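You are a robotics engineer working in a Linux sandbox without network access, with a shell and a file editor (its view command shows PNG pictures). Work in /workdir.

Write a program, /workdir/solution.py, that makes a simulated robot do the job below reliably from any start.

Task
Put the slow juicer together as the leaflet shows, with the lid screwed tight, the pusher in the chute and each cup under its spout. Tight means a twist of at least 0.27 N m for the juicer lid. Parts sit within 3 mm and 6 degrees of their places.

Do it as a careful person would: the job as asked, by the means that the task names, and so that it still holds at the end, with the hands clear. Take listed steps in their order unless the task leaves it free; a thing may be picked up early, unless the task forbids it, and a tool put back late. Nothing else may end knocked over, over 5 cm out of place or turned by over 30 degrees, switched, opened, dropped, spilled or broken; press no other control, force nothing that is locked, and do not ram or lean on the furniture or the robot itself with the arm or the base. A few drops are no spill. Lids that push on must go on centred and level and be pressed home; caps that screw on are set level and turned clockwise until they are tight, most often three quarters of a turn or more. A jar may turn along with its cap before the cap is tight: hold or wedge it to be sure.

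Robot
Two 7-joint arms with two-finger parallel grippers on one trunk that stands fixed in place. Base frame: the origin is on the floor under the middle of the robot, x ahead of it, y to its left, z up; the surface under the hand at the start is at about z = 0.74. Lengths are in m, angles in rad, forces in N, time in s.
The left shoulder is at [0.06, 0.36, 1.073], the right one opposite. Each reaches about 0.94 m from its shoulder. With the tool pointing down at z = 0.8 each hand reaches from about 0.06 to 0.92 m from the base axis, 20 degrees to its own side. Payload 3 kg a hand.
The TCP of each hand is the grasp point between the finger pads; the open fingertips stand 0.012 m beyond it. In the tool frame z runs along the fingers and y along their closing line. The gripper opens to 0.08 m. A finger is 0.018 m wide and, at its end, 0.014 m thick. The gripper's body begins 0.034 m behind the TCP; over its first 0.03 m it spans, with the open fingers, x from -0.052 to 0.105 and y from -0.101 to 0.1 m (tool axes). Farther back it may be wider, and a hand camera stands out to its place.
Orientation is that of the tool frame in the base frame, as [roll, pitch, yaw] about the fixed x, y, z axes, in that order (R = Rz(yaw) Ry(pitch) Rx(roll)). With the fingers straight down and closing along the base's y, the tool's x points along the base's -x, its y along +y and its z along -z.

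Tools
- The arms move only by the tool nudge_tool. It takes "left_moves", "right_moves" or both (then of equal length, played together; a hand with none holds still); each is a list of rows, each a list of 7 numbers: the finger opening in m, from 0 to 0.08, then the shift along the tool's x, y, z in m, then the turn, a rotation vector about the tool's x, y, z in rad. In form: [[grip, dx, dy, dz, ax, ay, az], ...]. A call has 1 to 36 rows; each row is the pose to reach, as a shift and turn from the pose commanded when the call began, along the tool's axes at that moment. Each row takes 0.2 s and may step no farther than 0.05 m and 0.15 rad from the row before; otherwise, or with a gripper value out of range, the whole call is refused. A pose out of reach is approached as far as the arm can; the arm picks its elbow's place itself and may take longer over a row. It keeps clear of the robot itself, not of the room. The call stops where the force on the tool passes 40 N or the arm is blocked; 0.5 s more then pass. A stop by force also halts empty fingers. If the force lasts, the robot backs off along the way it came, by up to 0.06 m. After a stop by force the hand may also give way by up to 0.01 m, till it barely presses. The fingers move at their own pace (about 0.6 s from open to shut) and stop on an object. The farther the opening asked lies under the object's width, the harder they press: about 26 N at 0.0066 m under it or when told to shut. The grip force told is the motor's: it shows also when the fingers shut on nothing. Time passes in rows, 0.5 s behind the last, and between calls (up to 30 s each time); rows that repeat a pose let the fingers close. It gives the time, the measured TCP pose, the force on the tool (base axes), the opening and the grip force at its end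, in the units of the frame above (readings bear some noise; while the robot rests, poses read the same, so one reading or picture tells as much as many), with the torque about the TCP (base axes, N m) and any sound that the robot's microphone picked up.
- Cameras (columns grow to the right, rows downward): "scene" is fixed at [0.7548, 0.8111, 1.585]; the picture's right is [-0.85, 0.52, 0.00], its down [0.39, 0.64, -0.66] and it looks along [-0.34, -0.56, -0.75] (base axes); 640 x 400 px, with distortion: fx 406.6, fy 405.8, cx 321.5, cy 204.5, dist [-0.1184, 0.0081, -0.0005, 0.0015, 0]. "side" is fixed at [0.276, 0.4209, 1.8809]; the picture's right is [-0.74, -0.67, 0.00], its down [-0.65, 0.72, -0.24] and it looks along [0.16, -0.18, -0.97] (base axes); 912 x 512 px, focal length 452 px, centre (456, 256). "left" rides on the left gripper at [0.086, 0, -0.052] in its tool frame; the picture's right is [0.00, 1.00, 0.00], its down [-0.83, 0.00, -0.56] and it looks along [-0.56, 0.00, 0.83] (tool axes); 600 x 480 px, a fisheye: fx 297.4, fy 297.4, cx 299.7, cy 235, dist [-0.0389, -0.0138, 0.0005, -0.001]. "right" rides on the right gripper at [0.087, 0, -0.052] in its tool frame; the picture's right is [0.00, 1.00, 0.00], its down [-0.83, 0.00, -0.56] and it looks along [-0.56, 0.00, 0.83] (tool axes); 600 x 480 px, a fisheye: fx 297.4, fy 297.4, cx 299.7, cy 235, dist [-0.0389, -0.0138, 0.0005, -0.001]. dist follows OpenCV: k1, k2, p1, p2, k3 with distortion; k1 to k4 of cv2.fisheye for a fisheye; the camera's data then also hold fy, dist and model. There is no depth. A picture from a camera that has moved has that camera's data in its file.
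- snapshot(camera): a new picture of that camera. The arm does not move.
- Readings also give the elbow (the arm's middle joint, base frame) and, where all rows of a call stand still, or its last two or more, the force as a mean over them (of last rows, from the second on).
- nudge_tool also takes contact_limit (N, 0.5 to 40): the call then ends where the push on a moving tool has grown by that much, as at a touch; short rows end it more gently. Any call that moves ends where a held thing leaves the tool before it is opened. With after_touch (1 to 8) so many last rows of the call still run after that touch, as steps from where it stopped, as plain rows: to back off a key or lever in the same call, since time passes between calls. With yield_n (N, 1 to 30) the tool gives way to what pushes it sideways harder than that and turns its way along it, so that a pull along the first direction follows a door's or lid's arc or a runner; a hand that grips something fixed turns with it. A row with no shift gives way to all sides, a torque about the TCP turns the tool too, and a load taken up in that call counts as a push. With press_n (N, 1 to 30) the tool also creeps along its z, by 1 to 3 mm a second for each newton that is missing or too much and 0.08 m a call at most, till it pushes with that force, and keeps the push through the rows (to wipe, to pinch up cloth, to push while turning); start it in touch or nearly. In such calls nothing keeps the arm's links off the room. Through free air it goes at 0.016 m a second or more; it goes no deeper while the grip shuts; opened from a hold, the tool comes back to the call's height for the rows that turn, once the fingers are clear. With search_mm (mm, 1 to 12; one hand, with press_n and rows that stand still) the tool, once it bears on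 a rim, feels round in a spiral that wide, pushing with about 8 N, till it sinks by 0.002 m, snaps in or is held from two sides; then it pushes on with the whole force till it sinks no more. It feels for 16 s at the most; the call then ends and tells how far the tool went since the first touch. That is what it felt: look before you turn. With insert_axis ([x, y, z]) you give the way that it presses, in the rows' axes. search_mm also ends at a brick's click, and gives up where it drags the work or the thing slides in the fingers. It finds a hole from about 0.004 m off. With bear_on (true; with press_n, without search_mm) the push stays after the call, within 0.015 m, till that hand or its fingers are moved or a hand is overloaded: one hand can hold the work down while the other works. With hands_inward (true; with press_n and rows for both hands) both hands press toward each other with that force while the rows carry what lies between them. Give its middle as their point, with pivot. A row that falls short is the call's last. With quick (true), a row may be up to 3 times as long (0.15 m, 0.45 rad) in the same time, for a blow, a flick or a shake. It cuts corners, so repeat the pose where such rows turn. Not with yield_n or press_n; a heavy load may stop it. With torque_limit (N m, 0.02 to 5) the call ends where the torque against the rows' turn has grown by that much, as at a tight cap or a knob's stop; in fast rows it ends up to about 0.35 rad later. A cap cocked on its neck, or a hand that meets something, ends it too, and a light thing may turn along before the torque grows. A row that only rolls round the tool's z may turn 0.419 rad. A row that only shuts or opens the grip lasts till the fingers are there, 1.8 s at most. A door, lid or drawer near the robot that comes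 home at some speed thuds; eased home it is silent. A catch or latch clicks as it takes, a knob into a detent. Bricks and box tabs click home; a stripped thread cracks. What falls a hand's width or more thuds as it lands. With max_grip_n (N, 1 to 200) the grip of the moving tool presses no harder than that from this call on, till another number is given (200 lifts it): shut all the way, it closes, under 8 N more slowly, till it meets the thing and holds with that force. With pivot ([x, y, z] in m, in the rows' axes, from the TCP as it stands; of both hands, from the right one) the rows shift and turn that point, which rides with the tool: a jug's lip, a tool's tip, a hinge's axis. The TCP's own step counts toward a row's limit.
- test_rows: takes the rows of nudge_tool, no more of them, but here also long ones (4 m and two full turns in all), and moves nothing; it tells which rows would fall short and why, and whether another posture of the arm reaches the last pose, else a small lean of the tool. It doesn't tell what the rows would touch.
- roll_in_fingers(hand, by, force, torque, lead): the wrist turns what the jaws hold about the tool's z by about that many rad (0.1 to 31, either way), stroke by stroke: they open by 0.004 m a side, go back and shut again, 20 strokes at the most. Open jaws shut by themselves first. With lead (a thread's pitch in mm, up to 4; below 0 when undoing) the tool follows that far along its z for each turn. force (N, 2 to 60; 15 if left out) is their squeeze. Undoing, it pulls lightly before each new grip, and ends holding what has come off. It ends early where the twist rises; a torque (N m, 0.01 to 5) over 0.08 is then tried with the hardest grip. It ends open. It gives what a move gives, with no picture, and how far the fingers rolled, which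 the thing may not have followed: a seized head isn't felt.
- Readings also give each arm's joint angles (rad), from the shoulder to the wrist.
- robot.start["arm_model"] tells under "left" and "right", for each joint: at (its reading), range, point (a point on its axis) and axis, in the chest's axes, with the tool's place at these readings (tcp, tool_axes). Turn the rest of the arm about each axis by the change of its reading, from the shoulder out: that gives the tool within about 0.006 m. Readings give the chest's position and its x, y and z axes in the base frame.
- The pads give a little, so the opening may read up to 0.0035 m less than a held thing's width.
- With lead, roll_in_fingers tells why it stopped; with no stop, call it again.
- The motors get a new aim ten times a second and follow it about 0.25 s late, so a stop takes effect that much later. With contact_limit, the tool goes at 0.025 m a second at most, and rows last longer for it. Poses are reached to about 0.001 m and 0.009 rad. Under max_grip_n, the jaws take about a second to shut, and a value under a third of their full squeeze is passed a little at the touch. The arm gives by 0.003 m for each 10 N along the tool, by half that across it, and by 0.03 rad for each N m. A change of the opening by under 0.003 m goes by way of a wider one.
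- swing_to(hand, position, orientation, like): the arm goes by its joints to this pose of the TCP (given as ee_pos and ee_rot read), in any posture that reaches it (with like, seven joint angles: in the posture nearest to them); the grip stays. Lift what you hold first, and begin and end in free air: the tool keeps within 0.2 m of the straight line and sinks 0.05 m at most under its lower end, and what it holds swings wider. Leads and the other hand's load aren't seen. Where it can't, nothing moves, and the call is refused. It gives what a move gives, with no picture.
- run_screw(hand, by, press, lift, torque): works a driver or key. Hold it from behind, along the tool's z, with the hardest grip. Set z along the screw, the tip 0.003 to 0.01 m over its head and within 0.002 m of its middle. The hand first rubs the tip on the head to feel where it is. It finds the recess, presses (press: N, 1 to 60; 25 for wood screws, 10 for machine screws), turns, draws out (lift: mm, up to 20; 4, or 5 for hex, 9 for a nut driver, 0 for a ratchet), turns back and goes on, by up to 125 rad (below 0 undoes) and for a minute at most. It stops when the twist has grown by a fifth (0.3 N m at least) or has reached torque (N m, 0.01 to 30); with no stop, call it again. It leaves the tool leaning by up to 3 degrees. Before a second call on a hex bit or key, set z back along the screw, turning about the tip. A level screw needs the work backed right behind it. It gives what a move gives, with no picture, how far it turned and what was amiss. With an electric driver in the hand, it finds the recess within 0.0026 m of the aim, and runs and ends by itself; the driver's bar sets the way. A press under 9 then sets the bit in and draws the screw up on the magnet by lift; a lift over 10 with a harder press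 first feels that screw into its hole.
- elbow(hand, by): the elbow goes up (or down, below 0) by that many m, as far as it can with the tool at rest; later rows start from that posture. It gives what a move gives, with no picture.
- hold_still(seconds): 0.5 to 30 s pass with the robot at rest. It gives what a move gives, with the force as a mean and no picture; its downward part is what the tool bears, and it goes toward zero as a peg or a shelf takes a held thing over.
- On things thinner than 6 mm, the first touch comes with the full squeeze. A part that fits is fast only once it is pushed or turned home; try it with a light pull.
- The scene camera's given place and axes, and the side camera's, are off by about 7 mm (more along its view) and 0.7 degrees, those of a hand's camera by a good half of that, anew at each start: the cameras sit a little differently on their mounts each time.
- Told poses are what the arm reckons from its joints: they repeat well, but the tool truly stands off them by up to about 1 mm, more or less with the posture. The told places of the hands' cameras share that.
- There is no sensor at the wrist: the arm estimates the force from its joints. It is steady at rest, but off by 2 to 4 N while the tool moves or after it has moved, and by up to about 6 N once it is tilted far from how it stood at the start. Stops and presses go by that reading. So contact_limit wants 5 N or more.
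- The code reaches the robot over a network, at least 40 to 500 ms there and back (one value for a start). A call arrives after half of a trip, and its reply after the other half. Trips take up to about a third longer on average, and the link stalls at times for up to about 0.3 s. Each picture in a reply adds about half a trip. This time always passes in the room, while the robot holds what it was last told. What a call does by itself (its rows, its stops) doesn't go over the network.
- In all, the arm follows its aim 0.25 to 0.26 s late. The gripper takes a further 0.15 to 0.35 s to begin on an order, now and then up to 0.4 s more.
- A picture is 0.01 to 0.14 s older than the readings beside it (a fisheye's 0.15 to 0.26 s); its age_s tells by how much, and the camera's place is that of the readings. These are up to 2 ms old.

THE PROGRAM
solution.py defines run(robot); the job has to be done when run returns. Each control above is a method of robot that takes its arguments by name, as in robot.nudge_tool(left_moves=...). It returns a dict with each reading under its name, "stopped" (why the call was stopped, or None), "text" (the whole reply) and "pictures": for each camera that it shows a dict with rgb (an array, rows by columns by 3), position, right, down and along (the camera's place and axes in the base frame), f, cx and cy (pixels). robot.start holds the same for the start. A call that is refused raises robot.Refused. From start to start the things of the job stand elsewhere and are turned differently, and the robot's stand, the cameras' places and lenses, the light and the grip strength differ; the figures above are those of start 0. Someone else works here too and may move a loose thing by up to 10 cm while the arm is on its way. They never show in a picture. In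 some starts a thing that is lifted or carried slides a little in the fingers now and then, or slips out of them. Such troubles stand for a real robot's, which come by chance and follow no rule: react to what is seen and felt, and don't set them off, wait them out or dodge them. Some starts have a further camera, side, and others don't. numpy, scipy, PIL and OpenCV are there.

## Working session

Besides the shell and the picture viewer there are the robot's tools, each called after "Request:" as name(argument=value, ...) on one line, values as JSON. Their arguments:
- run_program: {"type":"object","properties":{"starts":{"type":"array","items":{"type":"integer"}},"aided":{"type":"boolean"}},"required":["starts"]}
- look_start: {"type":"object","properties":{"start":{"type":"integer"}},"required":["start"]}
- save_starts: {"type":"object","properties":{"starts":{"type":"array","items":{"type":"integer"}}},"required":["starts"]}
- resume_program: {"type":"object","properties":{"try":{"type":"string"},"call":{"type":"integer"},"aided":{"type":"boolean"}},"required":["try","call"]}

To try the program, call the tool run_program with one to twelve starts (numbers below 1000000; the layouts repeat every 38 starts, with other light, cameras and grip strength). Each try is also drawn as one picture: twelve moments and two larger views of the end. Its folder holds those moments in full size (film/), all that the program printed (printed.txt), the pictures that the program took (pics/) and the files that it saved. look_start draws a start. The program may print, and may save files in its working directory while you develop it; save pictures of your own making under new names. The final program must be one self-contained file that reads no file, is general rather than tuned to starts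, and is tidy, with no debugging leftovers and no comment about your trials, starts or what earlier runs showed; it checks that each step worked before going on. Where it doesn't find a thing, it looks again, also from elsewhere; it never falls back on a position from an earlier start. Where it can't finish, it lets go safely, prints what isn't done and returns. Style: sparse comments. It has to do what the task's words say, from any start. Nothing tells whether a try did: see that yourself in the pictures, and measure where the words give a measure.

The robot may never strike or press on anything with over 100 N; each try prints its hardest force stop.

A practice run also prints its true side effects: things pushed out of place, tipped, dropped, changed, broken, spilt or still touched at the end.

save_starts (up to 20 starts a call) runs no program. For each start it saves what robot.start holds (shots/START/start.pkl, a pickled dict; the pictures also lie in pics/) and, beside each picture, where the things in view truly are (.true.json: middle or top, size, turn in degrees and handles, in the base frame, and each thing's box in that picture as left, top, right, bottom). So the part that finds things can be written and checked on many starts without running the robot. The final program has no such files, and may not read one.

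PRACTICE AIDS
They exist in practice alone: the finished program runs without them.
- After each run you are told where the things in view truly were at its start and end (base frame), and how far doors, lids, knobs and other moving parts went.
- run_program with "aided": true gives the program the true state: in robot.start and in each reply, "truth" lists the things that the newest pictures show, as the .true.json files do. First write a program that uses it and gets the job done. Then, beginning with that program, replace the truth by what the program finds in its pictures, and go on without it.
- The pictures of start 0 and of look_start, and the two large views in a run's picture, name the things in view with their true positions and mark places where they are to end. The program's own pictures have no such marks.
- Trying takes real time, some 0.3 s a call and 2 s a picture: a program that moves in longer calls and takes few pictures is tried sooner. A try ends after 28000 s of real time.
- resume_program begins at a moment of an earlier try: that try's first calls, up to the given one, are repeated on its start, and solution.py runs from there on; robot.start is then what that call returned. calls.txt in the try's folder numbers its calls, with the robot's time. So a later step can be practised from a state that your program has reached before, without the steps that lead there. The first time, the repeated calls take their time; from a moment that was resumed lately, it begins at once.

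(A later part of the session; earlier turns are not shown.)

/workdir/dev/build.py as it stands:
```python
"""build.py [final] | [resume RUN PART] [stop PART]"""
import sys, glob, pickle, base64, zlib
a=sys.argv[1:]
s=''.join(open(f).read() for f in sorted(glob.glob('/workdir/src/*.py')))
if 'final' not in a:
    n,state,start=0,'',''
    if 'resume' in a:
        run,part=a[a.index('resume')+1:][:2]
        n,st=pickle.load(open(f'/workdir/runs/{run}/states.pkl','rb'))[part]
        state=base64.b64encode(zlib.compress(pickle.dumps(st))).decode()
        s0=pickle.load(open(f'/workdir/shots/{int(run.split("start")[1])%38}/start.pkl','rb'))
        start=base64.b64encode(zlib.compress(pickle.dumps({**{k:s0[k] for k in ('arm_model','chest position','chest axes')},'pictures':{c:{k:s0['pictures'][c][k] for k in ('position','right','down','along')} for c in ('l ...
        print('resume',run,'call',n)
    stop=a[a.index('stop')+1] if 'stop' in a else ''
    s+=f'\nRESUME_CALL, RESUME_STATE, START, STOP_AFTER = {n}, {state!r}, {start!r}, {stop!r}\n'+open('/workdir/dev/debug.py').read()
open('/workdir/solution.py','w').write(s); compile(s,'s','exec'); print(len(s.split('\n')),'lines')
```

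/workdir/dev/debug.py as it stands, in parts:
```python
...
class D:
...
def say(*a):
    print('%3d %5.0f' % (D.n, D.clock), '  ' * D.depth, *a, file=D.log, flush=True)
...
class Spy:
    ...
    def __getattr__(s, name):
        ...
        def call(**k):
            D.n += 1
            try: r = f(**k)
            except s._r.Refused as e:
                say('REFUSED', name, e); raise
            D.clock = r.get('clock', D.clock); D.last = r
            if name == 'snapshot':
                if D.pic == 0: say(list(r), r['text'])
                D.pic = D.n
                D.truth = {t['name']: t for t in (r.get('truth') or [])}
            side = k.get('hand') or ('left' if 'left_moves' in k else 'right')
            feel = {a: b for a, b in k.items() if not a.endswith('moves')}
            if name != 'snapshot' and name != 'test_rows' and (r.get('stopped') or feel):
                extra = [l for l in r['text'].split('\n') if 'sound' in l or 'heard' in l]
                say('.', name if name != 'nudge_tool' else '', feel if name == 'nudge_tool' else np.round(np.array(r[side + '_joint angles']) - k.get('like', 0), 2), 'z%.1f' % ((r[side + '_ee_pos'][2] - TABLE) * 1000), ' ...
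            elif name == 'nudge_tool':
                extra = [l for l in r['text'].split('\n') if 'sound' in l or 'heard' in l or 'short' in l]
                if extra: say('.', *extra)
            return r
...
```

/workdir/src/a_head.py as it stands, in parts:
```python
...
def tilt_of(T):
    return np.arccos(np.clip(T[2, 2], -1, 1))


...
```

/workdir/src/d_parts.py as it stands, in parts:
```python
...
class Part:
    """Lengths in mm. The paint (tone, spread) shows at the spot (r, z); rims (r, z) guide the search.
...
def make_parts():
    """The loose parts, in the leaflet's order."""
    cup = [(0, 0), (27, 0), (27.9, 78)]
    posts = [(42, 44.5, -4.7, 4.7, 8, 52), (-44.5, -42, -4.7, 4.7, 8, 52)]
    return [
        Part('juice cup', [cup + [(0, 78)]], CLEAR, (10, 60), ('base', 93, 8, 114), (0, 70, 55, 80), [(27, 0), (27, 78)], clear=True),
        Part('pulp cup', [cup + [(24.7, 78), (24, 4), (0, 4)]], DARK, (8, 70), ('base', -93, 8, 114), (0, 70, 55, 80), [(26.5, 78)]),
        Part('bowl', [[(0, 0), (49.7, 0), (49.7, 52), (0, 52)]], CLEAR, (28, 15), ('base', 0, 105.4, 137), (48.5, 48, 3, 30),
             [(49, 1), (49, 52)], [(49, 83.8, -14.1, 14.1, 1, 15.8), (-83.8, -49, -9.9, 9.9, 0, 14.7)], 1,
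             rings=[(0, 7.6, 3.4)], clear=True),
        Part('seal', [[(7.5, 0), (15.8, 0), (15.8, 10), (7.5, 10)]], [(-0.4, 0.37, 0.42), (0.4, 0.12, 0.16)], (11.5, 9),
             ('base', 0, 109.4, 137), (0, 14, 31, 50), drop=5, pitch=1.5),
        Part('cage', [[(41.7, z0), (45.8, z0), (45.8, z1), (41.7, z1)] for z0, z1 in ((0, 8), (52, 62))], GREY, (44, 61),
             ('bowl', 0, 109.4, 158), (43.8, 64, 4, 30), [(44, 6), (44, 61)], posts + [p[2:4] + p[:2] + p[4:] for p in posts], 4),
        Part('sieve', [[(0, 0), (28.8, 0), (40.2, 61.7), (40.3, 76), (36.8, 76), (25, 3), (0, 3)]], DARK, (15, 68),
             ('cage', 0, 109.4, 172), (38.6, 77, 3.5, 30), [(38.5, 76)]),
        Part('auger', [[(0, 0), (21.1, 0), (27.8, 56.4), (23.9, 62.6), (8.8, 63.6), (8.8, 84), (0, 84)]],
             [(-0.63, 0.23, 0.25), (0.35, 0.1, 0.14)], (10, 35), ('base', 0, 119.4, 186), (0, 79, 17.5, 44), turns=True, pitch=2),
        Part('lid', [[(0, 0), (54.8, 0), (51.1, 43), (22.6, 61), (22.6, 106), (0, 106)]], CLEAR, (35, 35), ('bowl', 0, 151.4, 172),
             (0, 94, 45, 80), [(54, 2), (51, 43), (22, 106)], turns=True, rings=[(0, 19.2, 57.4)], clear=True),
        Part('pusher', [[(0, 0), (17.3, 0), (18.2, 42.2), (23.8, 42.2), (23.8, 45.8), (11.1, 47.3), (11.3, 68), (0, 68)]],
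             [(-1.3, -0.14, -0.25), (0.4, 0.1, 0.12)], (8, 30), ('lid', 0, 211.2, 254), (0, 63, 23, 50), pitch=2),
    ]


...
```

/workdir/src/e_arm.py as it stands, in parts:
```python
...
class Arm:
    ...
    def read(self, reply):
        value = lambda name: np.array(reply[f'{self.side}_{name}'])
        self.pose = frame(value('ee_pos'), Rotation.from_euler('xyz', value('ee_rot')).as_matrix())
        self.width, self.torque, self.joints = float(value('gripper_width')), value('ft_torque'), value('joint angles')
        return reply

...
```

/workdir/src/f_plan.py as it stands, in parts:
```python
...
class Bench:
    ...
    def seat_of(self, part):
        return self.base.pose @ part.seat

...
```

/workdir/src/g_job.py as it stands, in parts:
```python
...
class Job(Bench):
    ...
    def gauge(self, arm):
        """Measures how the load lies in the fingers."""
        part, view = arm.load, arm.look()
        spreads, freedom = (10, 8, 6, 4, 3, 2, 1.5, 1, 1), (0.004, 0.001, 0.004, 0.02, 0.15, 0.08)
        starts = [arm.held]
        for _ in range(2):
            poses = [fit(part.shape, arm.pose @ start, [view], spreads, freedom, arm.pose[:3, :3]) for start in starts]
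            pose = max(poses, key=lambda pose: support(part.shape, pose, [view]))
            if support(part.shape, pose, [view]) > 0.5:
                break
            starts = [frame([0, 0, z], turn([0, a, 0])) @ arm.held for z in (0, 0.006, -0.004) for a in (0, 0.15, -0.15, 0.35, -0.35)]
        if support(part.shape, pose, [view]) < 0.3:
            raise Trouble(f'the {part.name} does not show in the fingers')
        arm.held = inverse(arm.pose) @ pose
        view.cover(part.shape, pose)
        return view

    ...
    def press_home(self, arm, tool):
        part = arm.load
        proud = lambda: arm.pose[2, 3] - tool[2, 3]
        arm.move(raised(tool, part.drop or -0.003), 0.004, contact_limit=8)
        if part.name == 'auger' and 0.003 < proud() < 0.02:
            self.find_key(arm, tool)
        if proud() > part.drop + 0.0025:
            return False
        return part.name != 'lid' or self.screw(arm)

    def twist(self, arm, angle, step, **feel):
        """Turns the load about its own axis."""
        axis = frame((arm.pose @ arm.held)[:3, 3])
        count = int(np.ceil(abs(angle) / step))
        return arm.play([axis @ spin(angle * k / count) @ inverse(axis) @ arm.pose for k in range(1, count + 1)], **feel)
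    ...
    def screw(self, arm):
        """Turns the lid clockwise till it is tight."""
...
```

View /workdir/v/a.png

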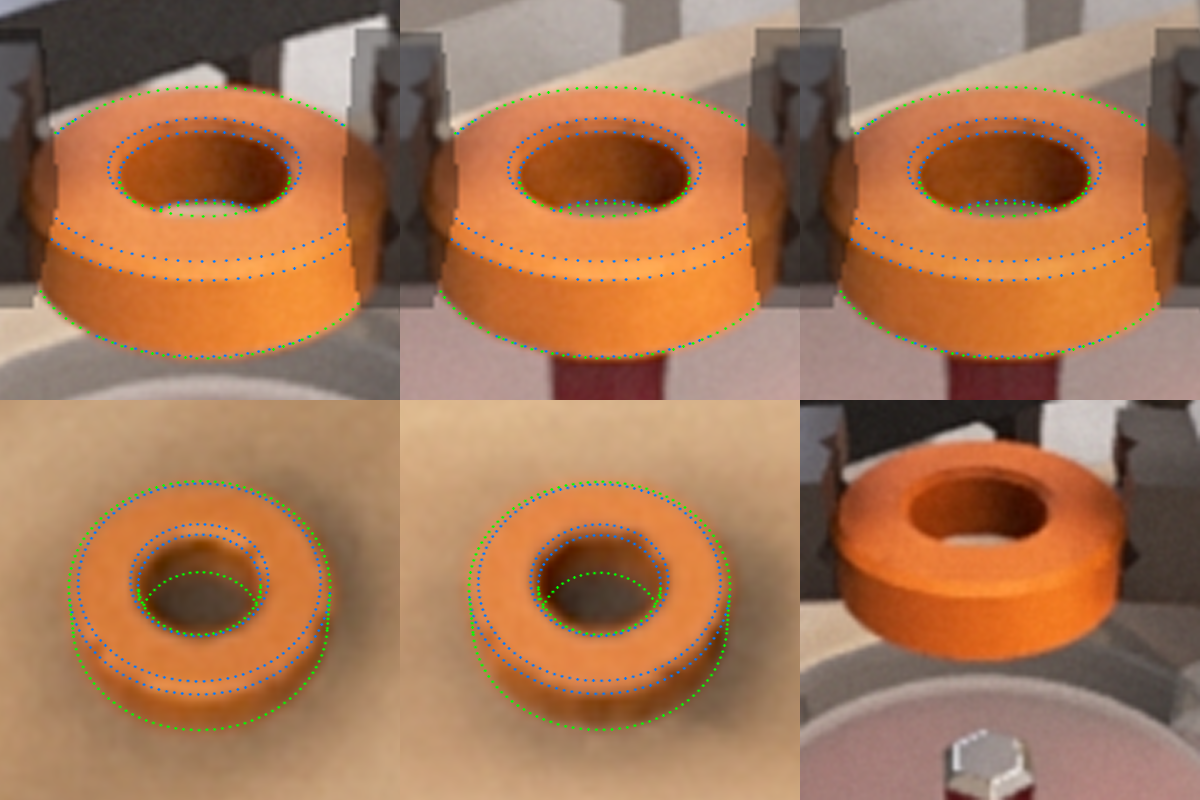

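```bash
cd /workdir && python3 - <<'E'
p='src/d_parts.py'; s=open(p).read()
s=s.replace("Part('seal', [[(7.5, 0), (15.8, 0), (15.8, 10), (7.5, 10)]], ","Part('seal', [[(8.5, 0), (15, 0), (16, 1), (16, 9), (15, 10), (8.5, 10), (7.5, 9), (7.5, 1)]],\n             ")
open(p,'w').write(s)
p='src/g_job.py'; s=open(p).read()
s=s.replace("(0.004, 0.001, 0.004, 0.02, 0.15, 0.08)","(0.002, 0.001, 0.004, 0.02, 0.15, 0.08)")
s=s.replace('''        if proud() > part.drop + 0.0025:
            return False
        return part.name != 'lid' or self.screw(arm)
''','''        if proud() > part.drop + 0.0025:
            return False
        self.gauge(arm)
        pose = arm.pose @ arm.held
        if tilt_of(pose) > 0.2 or pose[2, 3] > self.seat_of(part)[2, 3] + part.drop + 0.006:
            return False
        return part.name != 'lid' or self.screw(arm)
''')
open(p,'w').write(s)
p='dev/debug.py'; s=open(p).read()
s=s.replace("                if D.pic == 0: say(list(r), r['text'])\n","")
s=s.replace("(r.get('stopped') or '')[:110]","(r.get('stopped') or '').replace('the force on the tool changed by as much as was asked', 'CONTACT').split(';')[0][:110]")
s=s.replace("            if name != 'snapshot' and name != 'test_rows' and (r.get('stopped') or feel):","            if name != 'snapshot' and name != 'test_rows' and (r.get('stopped') or (feel and name != 'swing_to' and feel != {'contact_limit': 10})):")
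open(p,'w').write(s)
E
python3 dev/build.py
```

```text
1382 lines
```

Request:
run_program(starts=[1,3,6,8,10,13,16,19], aided=true)

```text
start 1: the program ran to its end; ended at 749 s after 502 calls; force stops 0; side effects: none; picture: runs/012_start1/film.png
truly, at the start (base frame, m): juice cup middle [0.452, -0.042, 0.779], turned -19.0 degrees; pulp cup middle [0.481, -0.248, 0.79], turned -100.0 degrees; juicer bowl middle [0.679, 0.297, 0.777], turned -47.0 degrees; shaft seal middle [0.49, -0.149, 0.745], turned 120.0 degrees; wiper cage middle [0.429, 0.36, 0.779], turned -100.0 degrees; sieve basket middle [0.393, 0.099, 0.778], turned -125.0 degrees; auger middle [0.464, -0.578, 0.768], turned 179.0 degrees; pusher middle [0.689, -0.526, 0.774], turned -4.0 degrees; juicer lid middle [0.607, -0.325, 0.804], turned 81.0 degrees; juicer basket board middle [0.568, 0.245, 0.745], turned -94.0 degrees; slow juicer base middle [0.615, -0.05, 0.808], turned -90.0 degrees; juicer lid board middle [0.594, -0.364, 0.745], turned -96.0 degrees
truly, at the end (base frame, m): juice cup middle [0.616, 0.042, 0.787], turned -84.0 degrees; pulp cup middle [0.616, -0.141, 0.787], turned -15.0 degrees; juicer bowl middle [0.614, -0.05, 0.871], turned -90.0 degrees; shaft seal middle [0.615, -0.05, 0.854], turned 157.0 degrees; wiper cage middle [0.614, -0.05, 0.88], turned -90.0 degrees; sieve basket middle [0.616, -0.051, 0.887], turned -129.0 degrees; auger middle [0.506, -0.125, 0.768], turned -131.0 degrees; pusher middle [0.689, -0.526, 0.774], turned -4.0 degrees; juicer lid middle [0.607, -0.325, 0.804], turned 81.0 degrees
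auger: the auger does not show in the fingers
auger: the auger does not show in the fingers
auger: the auger does not show in the fingers
auger: the auger does not show in the fingers
auger: the auger does not show in the fingers
auger: the auger slipped out of the fingers
auger: the auger slipped out of the fingers
Stopped: the auger could not be put in its place. Not done: auger, lid, pusher

start 3: the program ran to its end; ended at 799 s after 413 calls; force stops 0; side effects: none; picture: runs/012_start3/film.png
truly, at the start (base frame, m): juice cup middle [0.456, -0.011, 0.779], turned -94.0 degrees; pulp cup middle [0.395, -0.362, 0.784], turned 50.0 degrees; juicer bowl middle [0.507, 0.291, 0.777], turned -111.0 degrees; shaft seal middle [0.625, -0.298, 0.756], turned 166.0 degrees; wiper cage middle [0.551, 0.492, 0.779], turned -178.0 degrees; sieve basket middle [0.744, 0.196, 0.783], turned -91.0 degrees; auger middle [0.598, -0.483, 0.768], turned -171.0 degrees; pusher middle [0.774, -0.238, 0.774], turned 13.0 degrees; juicer lid middle [0.641, -0.207, 0.804], turned -87.0 degrees; juicer lid board middle [0.569, -0.265, 0.745], turned -87.0 degrees; slow juicer base middle [0.615, 0.05, 0.808], turned -90.0 degrees; juicer basket board middle [0.585, 0.345, 0.745], turned -88.0 degrees
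truly, at the end (base frame, m): juice cup middle [0.615, 0.142, 0.787], turned 179.0 degrees; pulp cup middle [0.614, -0.043, 0.787], turned -50.0 degrees; juicer bowl middle [0.615, 0.049, 0.871], turned -91.0 degrees; wiper cage middle [0.614, 0.049, 0.88], turned 89.0 degrees; sieve basket middle [0.615, 0.049, 0.887], turned -131.0 degrees; auger middle [0.615, 0.05, 0.901], turned -29.0 degrees; pusher middle [0.615, 0.049, 0.985], turned 77.0 degrees; juicer lid middle [0.615, 0.049, 0.94], turned 159.0 degrees
juice cup: the juice cup has moved
juice cup: the juice cup does not show in the fingers

start 6: the program ran to its end; ended at 610 s after 312 calls; force stops 0; side effects: none; picture: runs/012_start6/film.png
truly, at the start (base frame, m): juice cup middle [0.492, -0.394, 0.779], turned -10.0 degrees; pulp cup middle [0.504, -0.025, 0.779], turned -63.0 degrees; juicer bowl middle [0.801, 0.42, 0.777], turned -111.0 degrees; shaft seal middle [0.847, -0.309, 0.745], turned 151.0 degrees; wiper cage middle [0.553, 0.488, 0.78], turned 41.0 degrees; sieve basket middle [0.476, 0.185, 0.778], turned 26.0 degrees; auger middle [0.714, -0.415, 0.782], turned -6.0 degrees; pusher middle [0.625, -0.423, 0.762], turned -166.0 degrees; juicer lid middle [0.645, -0.168, 0.804], turned -151.0 degrees; juicer lid board middle [0.636, -0.234, 0.745], turned -90.0 degrees; slow juicer base middle [0.665, 0.05, 0.808], turned -90.0 degrees; juicer basket board middle [0.663, 0.355, 0.745], turned -96.0 degrees
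truly, at the end (base frame, m): juice cup middle [0.534, -0.289, 0.79], turned -96.0 degrees; pulp cup middle [0.504, -0.025, 0.779], turned -63.0 degrees; juicer bowl middle [0.801, 0.42, 0.777], turned -111.0 degrees; shaft seal middle [0.847, -0.309, 0.745], turned 151.0 degrees; wiper cage middle [0.553, 0.488, 0.78], turned 41.0 degrees; sieve basket middle [0.476, 0.185, 0.778], turned 26.0 degrees; auger middle [0.714, -0.415, 0.782], turned -6.0 degrees; pusher middle [0.625, -0.423, 0.762], turned -166.0 degrees; juicer lid middle [0.645, -0.168, 0.804], turned -151.0 degrees
juice cup: the juice cup does not show in the fingers
juice cup: the juice cup does not show in the fingers
juice cup: the juice cup does not show in the fingers
juice cup: the juice cup does not show in the fingers
juice cup: the juice cup does not show in the fingers
juice cup: the juice cup does not show in the fingers
juice cup: the juice cup does not show in the fingers
juice cup: the juice cup does not show in the fingers
Stopped: the juice cup could not be put in its place. Not done: juice cup, pulp cup, bowl, seal, cage, sieve, auger, lid, pusher

start 8: the program ran to its end; ended at 466 s after 285 calls; force stops 0; side effects: none; picture: runs/012_start8/film.png
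truly, at the start (base frame, m): juice cup middle [0.469, -0.365, 0.79], turned -9.0 degrees; pulp cup middle [0.426, -0.141, 0.779], turned 45.0 degrees; juicer bowl middle [0.643, 0.338, 0.777], turned -19.0 degrees; shaft seal middle [0.637, -0.524, 0.751], turned -122.0 degrees; wiper cage middle [0.561, 0.165, 0.782], turned 92.0 degrees; sieve basket middle [0.377, -0.035, 0.778], turned 79.0 degrees; auger middle [0.682, -0.093, 0.782], turned 10.0 degrees; pusher middle [0.624, -0.453, 0.785], turned 117.0 degrees; juicer lid middle [0.665, -0.301, 0.804], turned -98.0 degrees; bearing block middle [0.845, 0.227, 1.419], turned -90.0 degrees; juicer basket board middle [0.547, 0.25, 0.745], turned -79.0 degrees; slow juicer base middle [0.565, -0.05, 0.808], turned -90.0 degrees; juicer lid board middle [0.55, -0.37, 0.745], turned -97.0 degrees; slow juicer leaflet middle [0.868, -0.065, 0.873], turned -82.0 degrees
truly, at the end (base frame, m): juice cup middle [0.454, -0.27, 0.79], turned -14.0 degrees; pulp cup middle [0.426, -0.141, 0.779], turned 45.0 degrees; juicer bowl middle [0.643, 0.338, 0.777], turned -19.0 degrees; shaft seal middle [0.637, -0.524, 0.751], turned -122.0 degrees; wiper cage middle [0.561, 0.165, 0.782], turned 92.0 degrees; sieve basket middle [0.377, -0.035, 0.778], turned 79.0 degrees; auger middle [0.682, -0.093, 0.782], turned 10.0 degrees; pusher middle [0.624, -0.453, 0.785], turned 117.0 degrees; juicer lid middle [0.665, -0.301, 0.804], turned -98.0 degrees; cocktail napkin middle [0.505, 0.598, 0.755], its own corners [[0.482, 0.62, 0.744], [0.471, 0.72, 0.741], [0.494, 0.536, 0.773], [0.587, 0.552, 0.74]], 32% lying open
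juice cup: the juice cup does not show in the fingers
juice cup: the juice cup does not show in the fingers
juice cup: the juice cup does not show in the fingers
juice cup: the juice cup does not show in the fingers
juice cup: the juice cup does not show in the fingers
juice cup: the juice cup does not show in the fingers
juice cup: the juice cup does not show in the fingers
juice cup: the juice cup does not show in the fingers
Stopped: the juice cup could not be put in its place. Not done: juice cup, pulp cup, bowl, seal, cage, sieve, auger, lid, pusher

start 10: the program ran to its end; ended at 1056 s after 640 calls; force stops 0; side effects: none; picture: runs/012_start10/film.png
truly, at the start (base frame, m): juice cup middle [0.624, -0.358, 0.779], turned 10.0 degrees; pulp cup middle [0.296, -0.211, 0.79], turned 111.0 degrees; juicer bowl middle [0.494, 0.399, 0.777], turned 94.0 degrees; shaft seal middle [0.28, -0.29, 0.751], turned 56.0 degrees; wiper cage middle [0.338, 0.421, 0.782], turned -166.0 degrees; sieve basket middle [0.271, -0.076, 0.778], turned -118.0 degrees; auger middle [0.485, -0.462, 0.782], turned -61.0 degrees; pusher middle [0.347, -0.459, 0.774], turned -152.0 degrees; juicer lid middle [0.423, -0.253, 0.804], turned -105.0 degrees; bearing block middle [0.745, 0.277, 1.419], turned -90.0 degrees; juicer lid board middle [0.44, -0.292, 0.745], turned -90.0 degrees; bearing block middle [0.787, 0.277, 1.419], turned -90.0 degrees; crank middle [0.801, 0.206, 1.458], turned -90.0 degrees; bearing block middle [0.829, 0.277, 1.419], turned -90.0 degrees; slow juicer base middle [0.465, 0.0, 0.808], turned -90.0 degrees; mash pan middle [0.805, 0.373, 1.433], turned -90.0 degrees
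truly, at the end (base frame, m): juice cup middle [0.465, 0.091, 0.787], turned 60.0 degrees; pulp cup middle [0.363, 0.096, 0.771], turned 99.0 degrees; juicer bowl middle [0.494, 0.399, 0.777], turned 94.0 degrees; shaft seal middle [0.279, -0.29, 0.751], turned 56.0 degrees; wiper cage middle [0.338, 0.421, 0.782], turned -166.0 degrees; sieve basket middle [0.271, -0.076, 0.778], turned -118.0 degrees; auger middle [0.485, -0.462, 0.782], turned -61.0 degrees; pusher middle [0.347, -0.459, 0.774], turned -152.0 degrees; juicer lid middle [0.423, -0.253, 0.804], turned -105.0 degrees; cocktail napkin middle [0.405, 0.648, 0.755], its own corners [[0.382, 0.67, 0.744], [0.371, 0.77, 0.741], [0.394, 0.586, 0.773], [0.487, 0.602, 0.74]], 32% lying open; juicer basket board middle [0.435, 0.315, 0.745], turned -88.0 degrees; juicer lid board middle [0.44, -0.292, 0.745], turned -90.0 degrees
juice cup: the juice cup has moved
juice cup: the juice cup does not show in the fingers
pulp cup: the pulp cup does not show in the fingers
pulp cup: the pulp cup slipped out of the fingers
pulp cup: the pulp cup was not found
pulp cup: the pulp cup was not found
pulp cup: the pulp cup was not found
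pulp cup: the pulp cup was not found
pulp cup: the pulp cup was not found
pulp cup: the pulp cup was not found
Stopped: the pulp cup could not be put in its place. Not done: pulp cup, bowl, seal, cage, sieve, auger, lid, pusher

start 13: the program ran to its end; ended at 232 s after 149 calls; force stops 0; side effects: none; picture: runs/012_start13/film.png
truly, at the start (base frame, m): juice cup middle [0.351, -0.26, 0.79], turned 92.0 degrees; pulp cup middle [0.677, -0.374, 0.779], turned 170.0 degrees; juicer bowl middle [0.62, 0.291, 0.777], turned 38.0 degrees; shaft seal middle [0.329, -0.349, 0.754], turned 145.0 degrees; wiper cage middle [0.364, 0.323, 0.782], turned 114.0 degrees; sieve basket middle [0.37, 0.093, 0.778], turned -80.0 degrees; auger middle [0.414, -0.503, 0.793], turned -137.0 degrees; pusher middle [0.301, -0.523, 0.774], turned 144.0 degrees; juicer lid middle [0.523, -0.295, 0.804], turned -16.0 degrees; juicer lid board middle [0.482, -0.378, 0.745], turned -94.0 degrees; slow juicer base middle [0.515, -0.05, 0.808], turned -90.0 degrees; bearing block middle [0.795, 0.227, 1.419], turned -90.0 degrees; bearing block middle [0.837, 0.227, 1.419], turned -90.0 degrees; juicer basket board middle [0.504, 0.252, 0.745], turned -92.0 degrees; crank middle [0.851, 0.157, 1.458], turned -90.0 degrees; slow juicer leaflet middle [0.835, -0.052, 0.873], turned -92.0 degrees
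truly, at the end (base frame, m): juice cup middle [0.515, 0.042, 0.787], turned 153.0 degrees; pulp cup middle [0.516, -0.143, 0.787], turned -111.0 degrees; juicer bowl middle [0.515, -0.05, 0.871], turned -90.0 degrees; shaft seal middle [0.329, -0.349, 0.754], turned 145.0 degrees; wiper cage middle [0.364, 0.323, 0.782], turned 114.0 degrees; sieve basket middle [0.37, 0.093, 0.778], turned -80.0 degrees; auger middle [0.414, -0.503, 0.793], turned -137.0 degrees; pusher middle [0.301, -0.523, 0.774], turned 144.0 degrees; juicer lid middle [0.523, -0.295, 0.804], turned -16.0 degrees; cocktail napkin middle [0.455, 0.598, 0.755], its own corners [[0.432, 0.62, 0.744], [0.421, 0.72, 0.741], [0.444, 0.536, 0.773], [0.537, 0.552, 0.74]], 32% lying open; juicer lid board middle [0.482, -0.378, 0.745], turned -94.0 degrees; juicer basket board middle [0.504, 0.252, 0.745], turned -92.0 degrees
seal: there is no room to look
seal: there is no room to look
seal: there is no room to look
seal: there is no room to look
seal: there is no room to look
seal: there is no room to look
seal: there is no room to look
seal: there is no room to look
Stopped: the seal could not be put in its place. Not done: seal, cage, sieve, auger, lid, pusher

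start 16: the program ran to its end; ended at 764 s after 497 calls; force stops 0; side effects: none; picture: runs/012_start16/film.png
truly, at the start (base frame, m): juice cup middle [0.314, -0.282, 0.79], turned -152.0 degrees; pulp cup middle [0.322, -0.089, 0.779], turned 32.0 degrees; juicer bowl middle [0.54, 0.387, 0.777], turned -179.0 degrees; shaft seal middle [0.426, -0.427, 0.753], turned -133.0 degrees; wiper cage middle [0.309, 0.257, 0.782], turned 27.0 degrees; sieve basket middle [0.315, 0.04, 0.778], turned 44.0 degrees; auger middle [0.328, -0.476, 0.782], turned 87.0 degrees; pusher middle [0.545, -0.373, 0.785], turned 15.0 degrees; juicer lid middle [0.528, -0.222, 0.804], turned -176.0 degrees; juicer lid board middle [0.409, -0.289, 0.745], turned -93.0 degrees; bearing block middle [0.745, 0.277, 1.419], turned -90.0 degrees; bearing block middle [0.787, 0.277, 1.419], turned -90.0 degrees; slow juicer base middle [0.465, 0.0, 0.808], turned -90.0 degrees; crank middle [0.801, 0.207, 1.458], turned -90.0 degrees; slow juicer leaflet middle [0.734, 0.037, 0.873], turned -89.0 degrees; bearing block middle [0.829, 0.277, 1.419], turned -90.0 degrees
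truly, at the end (base frame, m): juice cup middle [0.466, 0.093, 0.787], turned -132.0 degrees; pulp cup middle [0.466, -0.092, 0.787], turned 64.0 degrees; juicer bowl middle [0.465, 0.001, 0.871], turned -91.0 degrees; wiper cage middle [0.465, 0.001, 0.88], turned -1.0 degrees; sieve basket middle [0.466, 0.0, 0.887], turned -3.0 degrees; auger middle [0.465, 0.0, 0.901], turned -88.0 degrees; pusher middle [0.466, 0.001, 0.985], turned 63.0 degrees; juicer lid middle [0.465, 0.001, 0.94], turned 73.0 degrees; cocktail napkin middle [0.405, 0.648, 0.755], its own corners [[0.382, 0.67, 0.744], [0.371, 0.77, 0.741], [0.394, 0.586, 0.773], [0.487, 0.602, 0.74]], 32% lying open; juicer basket board middle [0.404, 0.318, 0.745], turned -89.0 degrees; juicer lid board middle [0.409, -0.289, 0.745], turned -93.0 degrees
juice cup: the juice cup has moved
auger: the auger does not show in the fingers

start 19: the program ran to its end; ended at 625 s after 380 calls; force stops 0; side effects: none; picture: runs/012_start19/film.png
truly, at the start (base frame, m): juice cup middle [0.339, -0.239, 0.779], turned -58.0 degrees; pulp cup middle [0.644, -0.472, 0.779], turned -48.0 degrees; juicer bowl middle [0.505, 0.17, 0.777], turned 37.0 degrees; shaft seal middle [0.345, -0.581, 0.745], turned 94.0 degrees; wiper cage middle [0.3, 0.165, 0.782], turned -78.0 degrees; sieve basket middle [0.3, -0.088, 0.778], turned 96.0 degrees; auger middle [0.42, -0.535, 0.793], turned -17.0 degrees; pusher middle [0.275, -0.47, 0.774], turned -2.0 degrees; juicer lid middle [0.583, -0.587, 0.799], turned -101.0 degrees; juicer lid board middle [0.459, -0.428, 0.745], turned -98.0 degrees; bearing block middle [0.745, 0.177, 1.419], turned -90.0 degrees; slow juicer base middle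 [0.465, -0.1, 0.808], turned -90.0 degrees; bearing block middle [0.787, 0.177, 1.419], turned -90.0 degrees; crank middle [0.801, 0.107, 1.458], turned -90.0 degrees; slow juicer leaflet middle [0.788, -0.117, 0.873], turned -90.0 degrees; bearing block middle [0.829, 0.177, 1.419], turned -90.0 degrees
truly, at the end (base frame, m): juice cup middle [0.465, -0.007, 0.787], turned -58.0 degrees; pulp cup middle [0.466, -0.192, 0.787], turned 10.0 degrees; juicer bowl middle [0.465, -0.099, 0.871], turned -91.0 degrees; shaft seal middle [0.465, -0.099, 0.854], turned 105.0 degrees; wiper cage middle [0.465, -0.099, 0.88], turned -91.0 degrees; sieve basket middle [0.466, -0.098, 0.887], turned 159.0 degrees; auger middle [0.465, -0.1, 0.901], turned -150.0 degrees; pusher middle [0.275, -0.47, 0.774], turned -2.0 degrees; juicer lid middle [0.465, -0.099, 0.94], turned -172.0 degrees; cocktail napkin middle [0.405, 0.548, 0.755], its own corners [[0.382, 0.57, 0.744], [0.371, 0.67, 0.741], [0.394, 0.486, 0.773], [0.487, 0.502, 0.74]], 32% lying open; juicer basket board middle [0.407, 0.207, 0.745], turned -89.0 degrees; juicer lid board middle [0.459, -0.428, 0.745], turned -98.0 degrees
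auger: the auger does not show in the fingers
pusher: there is no room to look
pusher: there is no room to look
pusher: there is no room to look
pusher: there is no room to look
pusher: there is no room to look
pusher: there is no room to look
pusher: there is no room to look
pusher: there is no room to look
Stopped: the pusher could not be put in its place. Not done: pusher
```

```bash
cd /workdir; for s in 6 8 10; do echo "--- $s"; sed -n '17,34p' runs/012_start$s/log.txt | cut -c1-180; done; grep END runs/012*/log.txt
```

```text
--- 6
 51    79  ===== juice cup
 59   106    refresh juice cup True p[ 489.6 -395.1    0.1] t0.0 y-15 | err[-2. -1.  0.] true t0 y-10.0
 59   106    seen juice cup p[ 489.6 -395.1    0.1] t0.0 y-15 | err[-2. -1.  0.] true t0 y-10.0 merit [0.76, 0.75]
 59   106    plan ('1.2', 'right', 'p[ 490. -395.   70.] lean0 y39', 'seat', 'p[664. 142.  78.] lean0 y72')
 66   119    took juice cup p[ 489.6 -395.2    0.1] t0.0 y-11 w 54.4 q [ 0.04  0.14 -0.11  2.63  0.04  0.37 -0.87]
 69   126    gauge p[663.  142.4 144.1] t0.8 y18 | err[-2. -2.  0.] true t0 y19.0 slid [ 0.4 -0.  -0.1] [-0. -9.  6.] sup 0.66 w 54.4
 69   126    target [0. 0. 0.] base [663.2  49.1]
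 71   128    gauge p[663.5 142.1 119.7] t1.5 y16 | err[-1. -1.  1.] true t0 y19.0 slid [-0.8 -0.1 -0.3] [ 0. 12. 43.] sup 0.54 w 54.4
 71   128    target [0. 0. 0.] base [663.4  49.3]
 73   130    gauge p[663.5 142.2 119. ] t1.4 y15 | err[-2. -1.  1.] true t0 y19.0 slid [ 0.4 -0.1 -0.1] [-1. -9. 57.] sup 0.63 w 54.4
 73   130    target [0. 0. 0.] base [663.3  49. ]
 75   132    gauge p[663.5 142.3 118.9] t1.1 y15 | err[-2. -2.  1.] true t0 y19.0 slid [ 0.4 -0.1 -0.2] [-1. -9. 64.] sup 0.62 w 54.4
 75   132    target [0. 0. 0.] base [663.8  49.5]
 76   139    .  {'contact_limit': 8} z78.8 F [-0.5, -2.4, 5.9] T [-0.17, 0.47, 0.17] w 0.0541 
 77   139    TROUBLE in gauge the juice cup does not show in the fingers
 77   139    TROUBLE in press_home the juice cup does not show in the fingers
 77   139    TROUBLE in insert the juice cup does not show in the fingers
 77   139    TROUBLE in carry the juice cup does not show in the fingers
--- 8
 50    58  ===== juice cup
 57    83    refresh juice cup True p[ 468.3 -364.7   11.1] t0.0 y6 | err[-1.  0.  0.] true t0 y-9.0
 57    83    seen juice cup p[ 468.3 -364.7   11.1] t0.0 y6 | err[-1.  0.  0.] true t0 y-9.0 merit [0.76, 0.74]
 57    83    plan ('0.9', 'right', 'p[ 468. -365.   81.] lean0 y42', 'seat', 'p[564.  43.  78.] lean0 y72')
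 64    93    took juice cup p[ 468.1 -364.9   11.1] t0.0 y11 w 55.0 q [ 0.07  0.06 -0.08  2.7   0.02  0.38 -0.85]
 67    98    gauge p[562.7  41.6 144.5] t0.0 y36 | err[-2. -0.  0.] true t0 y16.0 slid [ 1.  -0.1 -1. ] [ 7. -1.  1.] sup 0.55 w 55.0
 67    98    target [0. 0. 0.] base [563.7 -49.9]
 69   100    gauge p[564.3  43.6 118.9] t0.0 y36 | err[-2. -0.  1.] true t0 y16.0 slid [ 0.9 -0.1 -1. ] [ 6. -2. -1.] sup 0.54 w 55.0
 69   100    target [0. 0. 0.] base [563.5 -50. ]
 71   101    gauge p[562.8  42.8 118.9] t0.0 y36 | err[-2. -1.  1.] true t1 y16.0 slid [ 1.  -0.2 -1.1] [ 5. -2. -4.] sup 0.55 w 55.0
 71   101    target [0. 0. 0.] base [563.4 -50.1]
 72   108    .  {'contact_limit': 8} z77.8 F [-0.5, 0.4, 0.9] T [-0.22, 0.0, 0.1] w 0.055 stopped in row 31 (right hand): CONTACT
 73   108    TROUBLE in gauge the juice cup does not show in the fingers
 73   108    TROUBLE in press_home the juice cup does not show in the fingers
 73   108    TROUBLE in insert the juice cup does not show in the fingers
 73   108    TROUBLE in carry the juice cup does not show in the fingers
 74   110    plan ('0.0', 'right', 'p[ 469. -364.   80.] lean0 y47', 'RELAY p[ 453.4 -270.1   11. ] t0.0 y36', 'p[ 454. -269.   80.] lean0 y71')
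 76   116    put_down
--- 10
 54    80  ===== juice cup
 62   106    refresh juice cup True p[ 623.6 -357.8   -0.2] t0.0 y1 | err[-0.  0. -0.] true t0 y10.0
 62   106    seen juice cup p[ 623.6 -357.8   -0.2] t0.0 y1 | err[-0.  0. -0.] true t0 y10.0 merit [0.77, 0.73]
 62   106    plan ('0.9', 'right', 'p[ 624. -358.   70.] lean0 y55', 'seat', 'p[464.  93.  78.] lean0 y108')
 65   111    TROUBLE in take the juice cup has moved
 73   124    refresh juice cup True p[ 644.4 -440.1   -0. ] t0.0 y5 | err[-1. -0. -0.] true t0 y9.0
 79   134    refresh juice cup True p[ 644.6 -439.8   -0.2] t0.0 y6 | err[-0.  0. -0.] true t0 y9.0
 79   134    seen juice cup p[ 644.6 -439.8   -0.2] t0.0 y6 | err[-0.  0. -0.] true t0 y9.0 merit [0.77, 0.73]
 79   134    plan ('0.9', 'right', 'p[ 645. -440.   70.] lean0 y42', 'seat', 'p[464.  93.  78.] lean0 y108')
 86   146    took juice cup p[ 644.6 -439.8   -0.2] t0.0 y2 w 54.4 q [-0.2   0.47  0.07  2.07 -0.05  0.6  -0.76]
 90   155    gauge p[463.5  91.7 143.8] t0.7 y72 | err[-2. -0. -0.] true t0 y80.0 slid [-0.  -0.7  0.1] [ 4. -4.  0.] sup 0.65 w 54.4
 90   155    target [0. 0. 0.] base [463.9   0. ]
 92   157    gauge p[464.7  93.2 118.9] t1.2 y72 | err[-1. -0.  1.] true t0 y80.0 slid [-1.5 -0.3 -0.1] [10. 21.  2.] sup 0.55 w 54.4
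 92   157    target [0. 0. 0.] base [464.   -0.1]
 94   159    gauge p[463.8  93.3 118.7] t0.9 y72 | err[-1. -0.  1.] true t1 y80.0 slid [ 0.  -0.7 -0.1] [ 5. -5.  4.] sup 0.69 w 54.4
 94   159    target [0. 0. 0.] base [463.8  -0.1]
 96   161    gauge p[463.   92.7 118.6] t0.0 y72 | err[-1. -0.  1.] true t1 y80.0 slid [ 0.1 -0.7 -0.1] [ 4. -6.  3.] sup 0.62 w 54.4
 96   161    target [0. 0. 0.] base [464.1  -0.3]
runs/012_start1/log.txt:502   749  END real 1111 cpu 63
runs/012_start10/log.txt:640  1056  END real 1194 cpu 63
runs/012_start13/log.txt:149   232  END real 319 cpu 18
runs/012_start16/log.txt:497   764  END real 1147 cpu 65
runs/012_start19/log.txt:380   625  END real 952 cpu 45
runs/012_start3/log.txt:413   798  END real 1115 cpu 48
runs/012_start6/log.txt:312   610  END real 928 cpu 40
runs/012_start8/log.txt:285   466  END real 741 cpu 44
```

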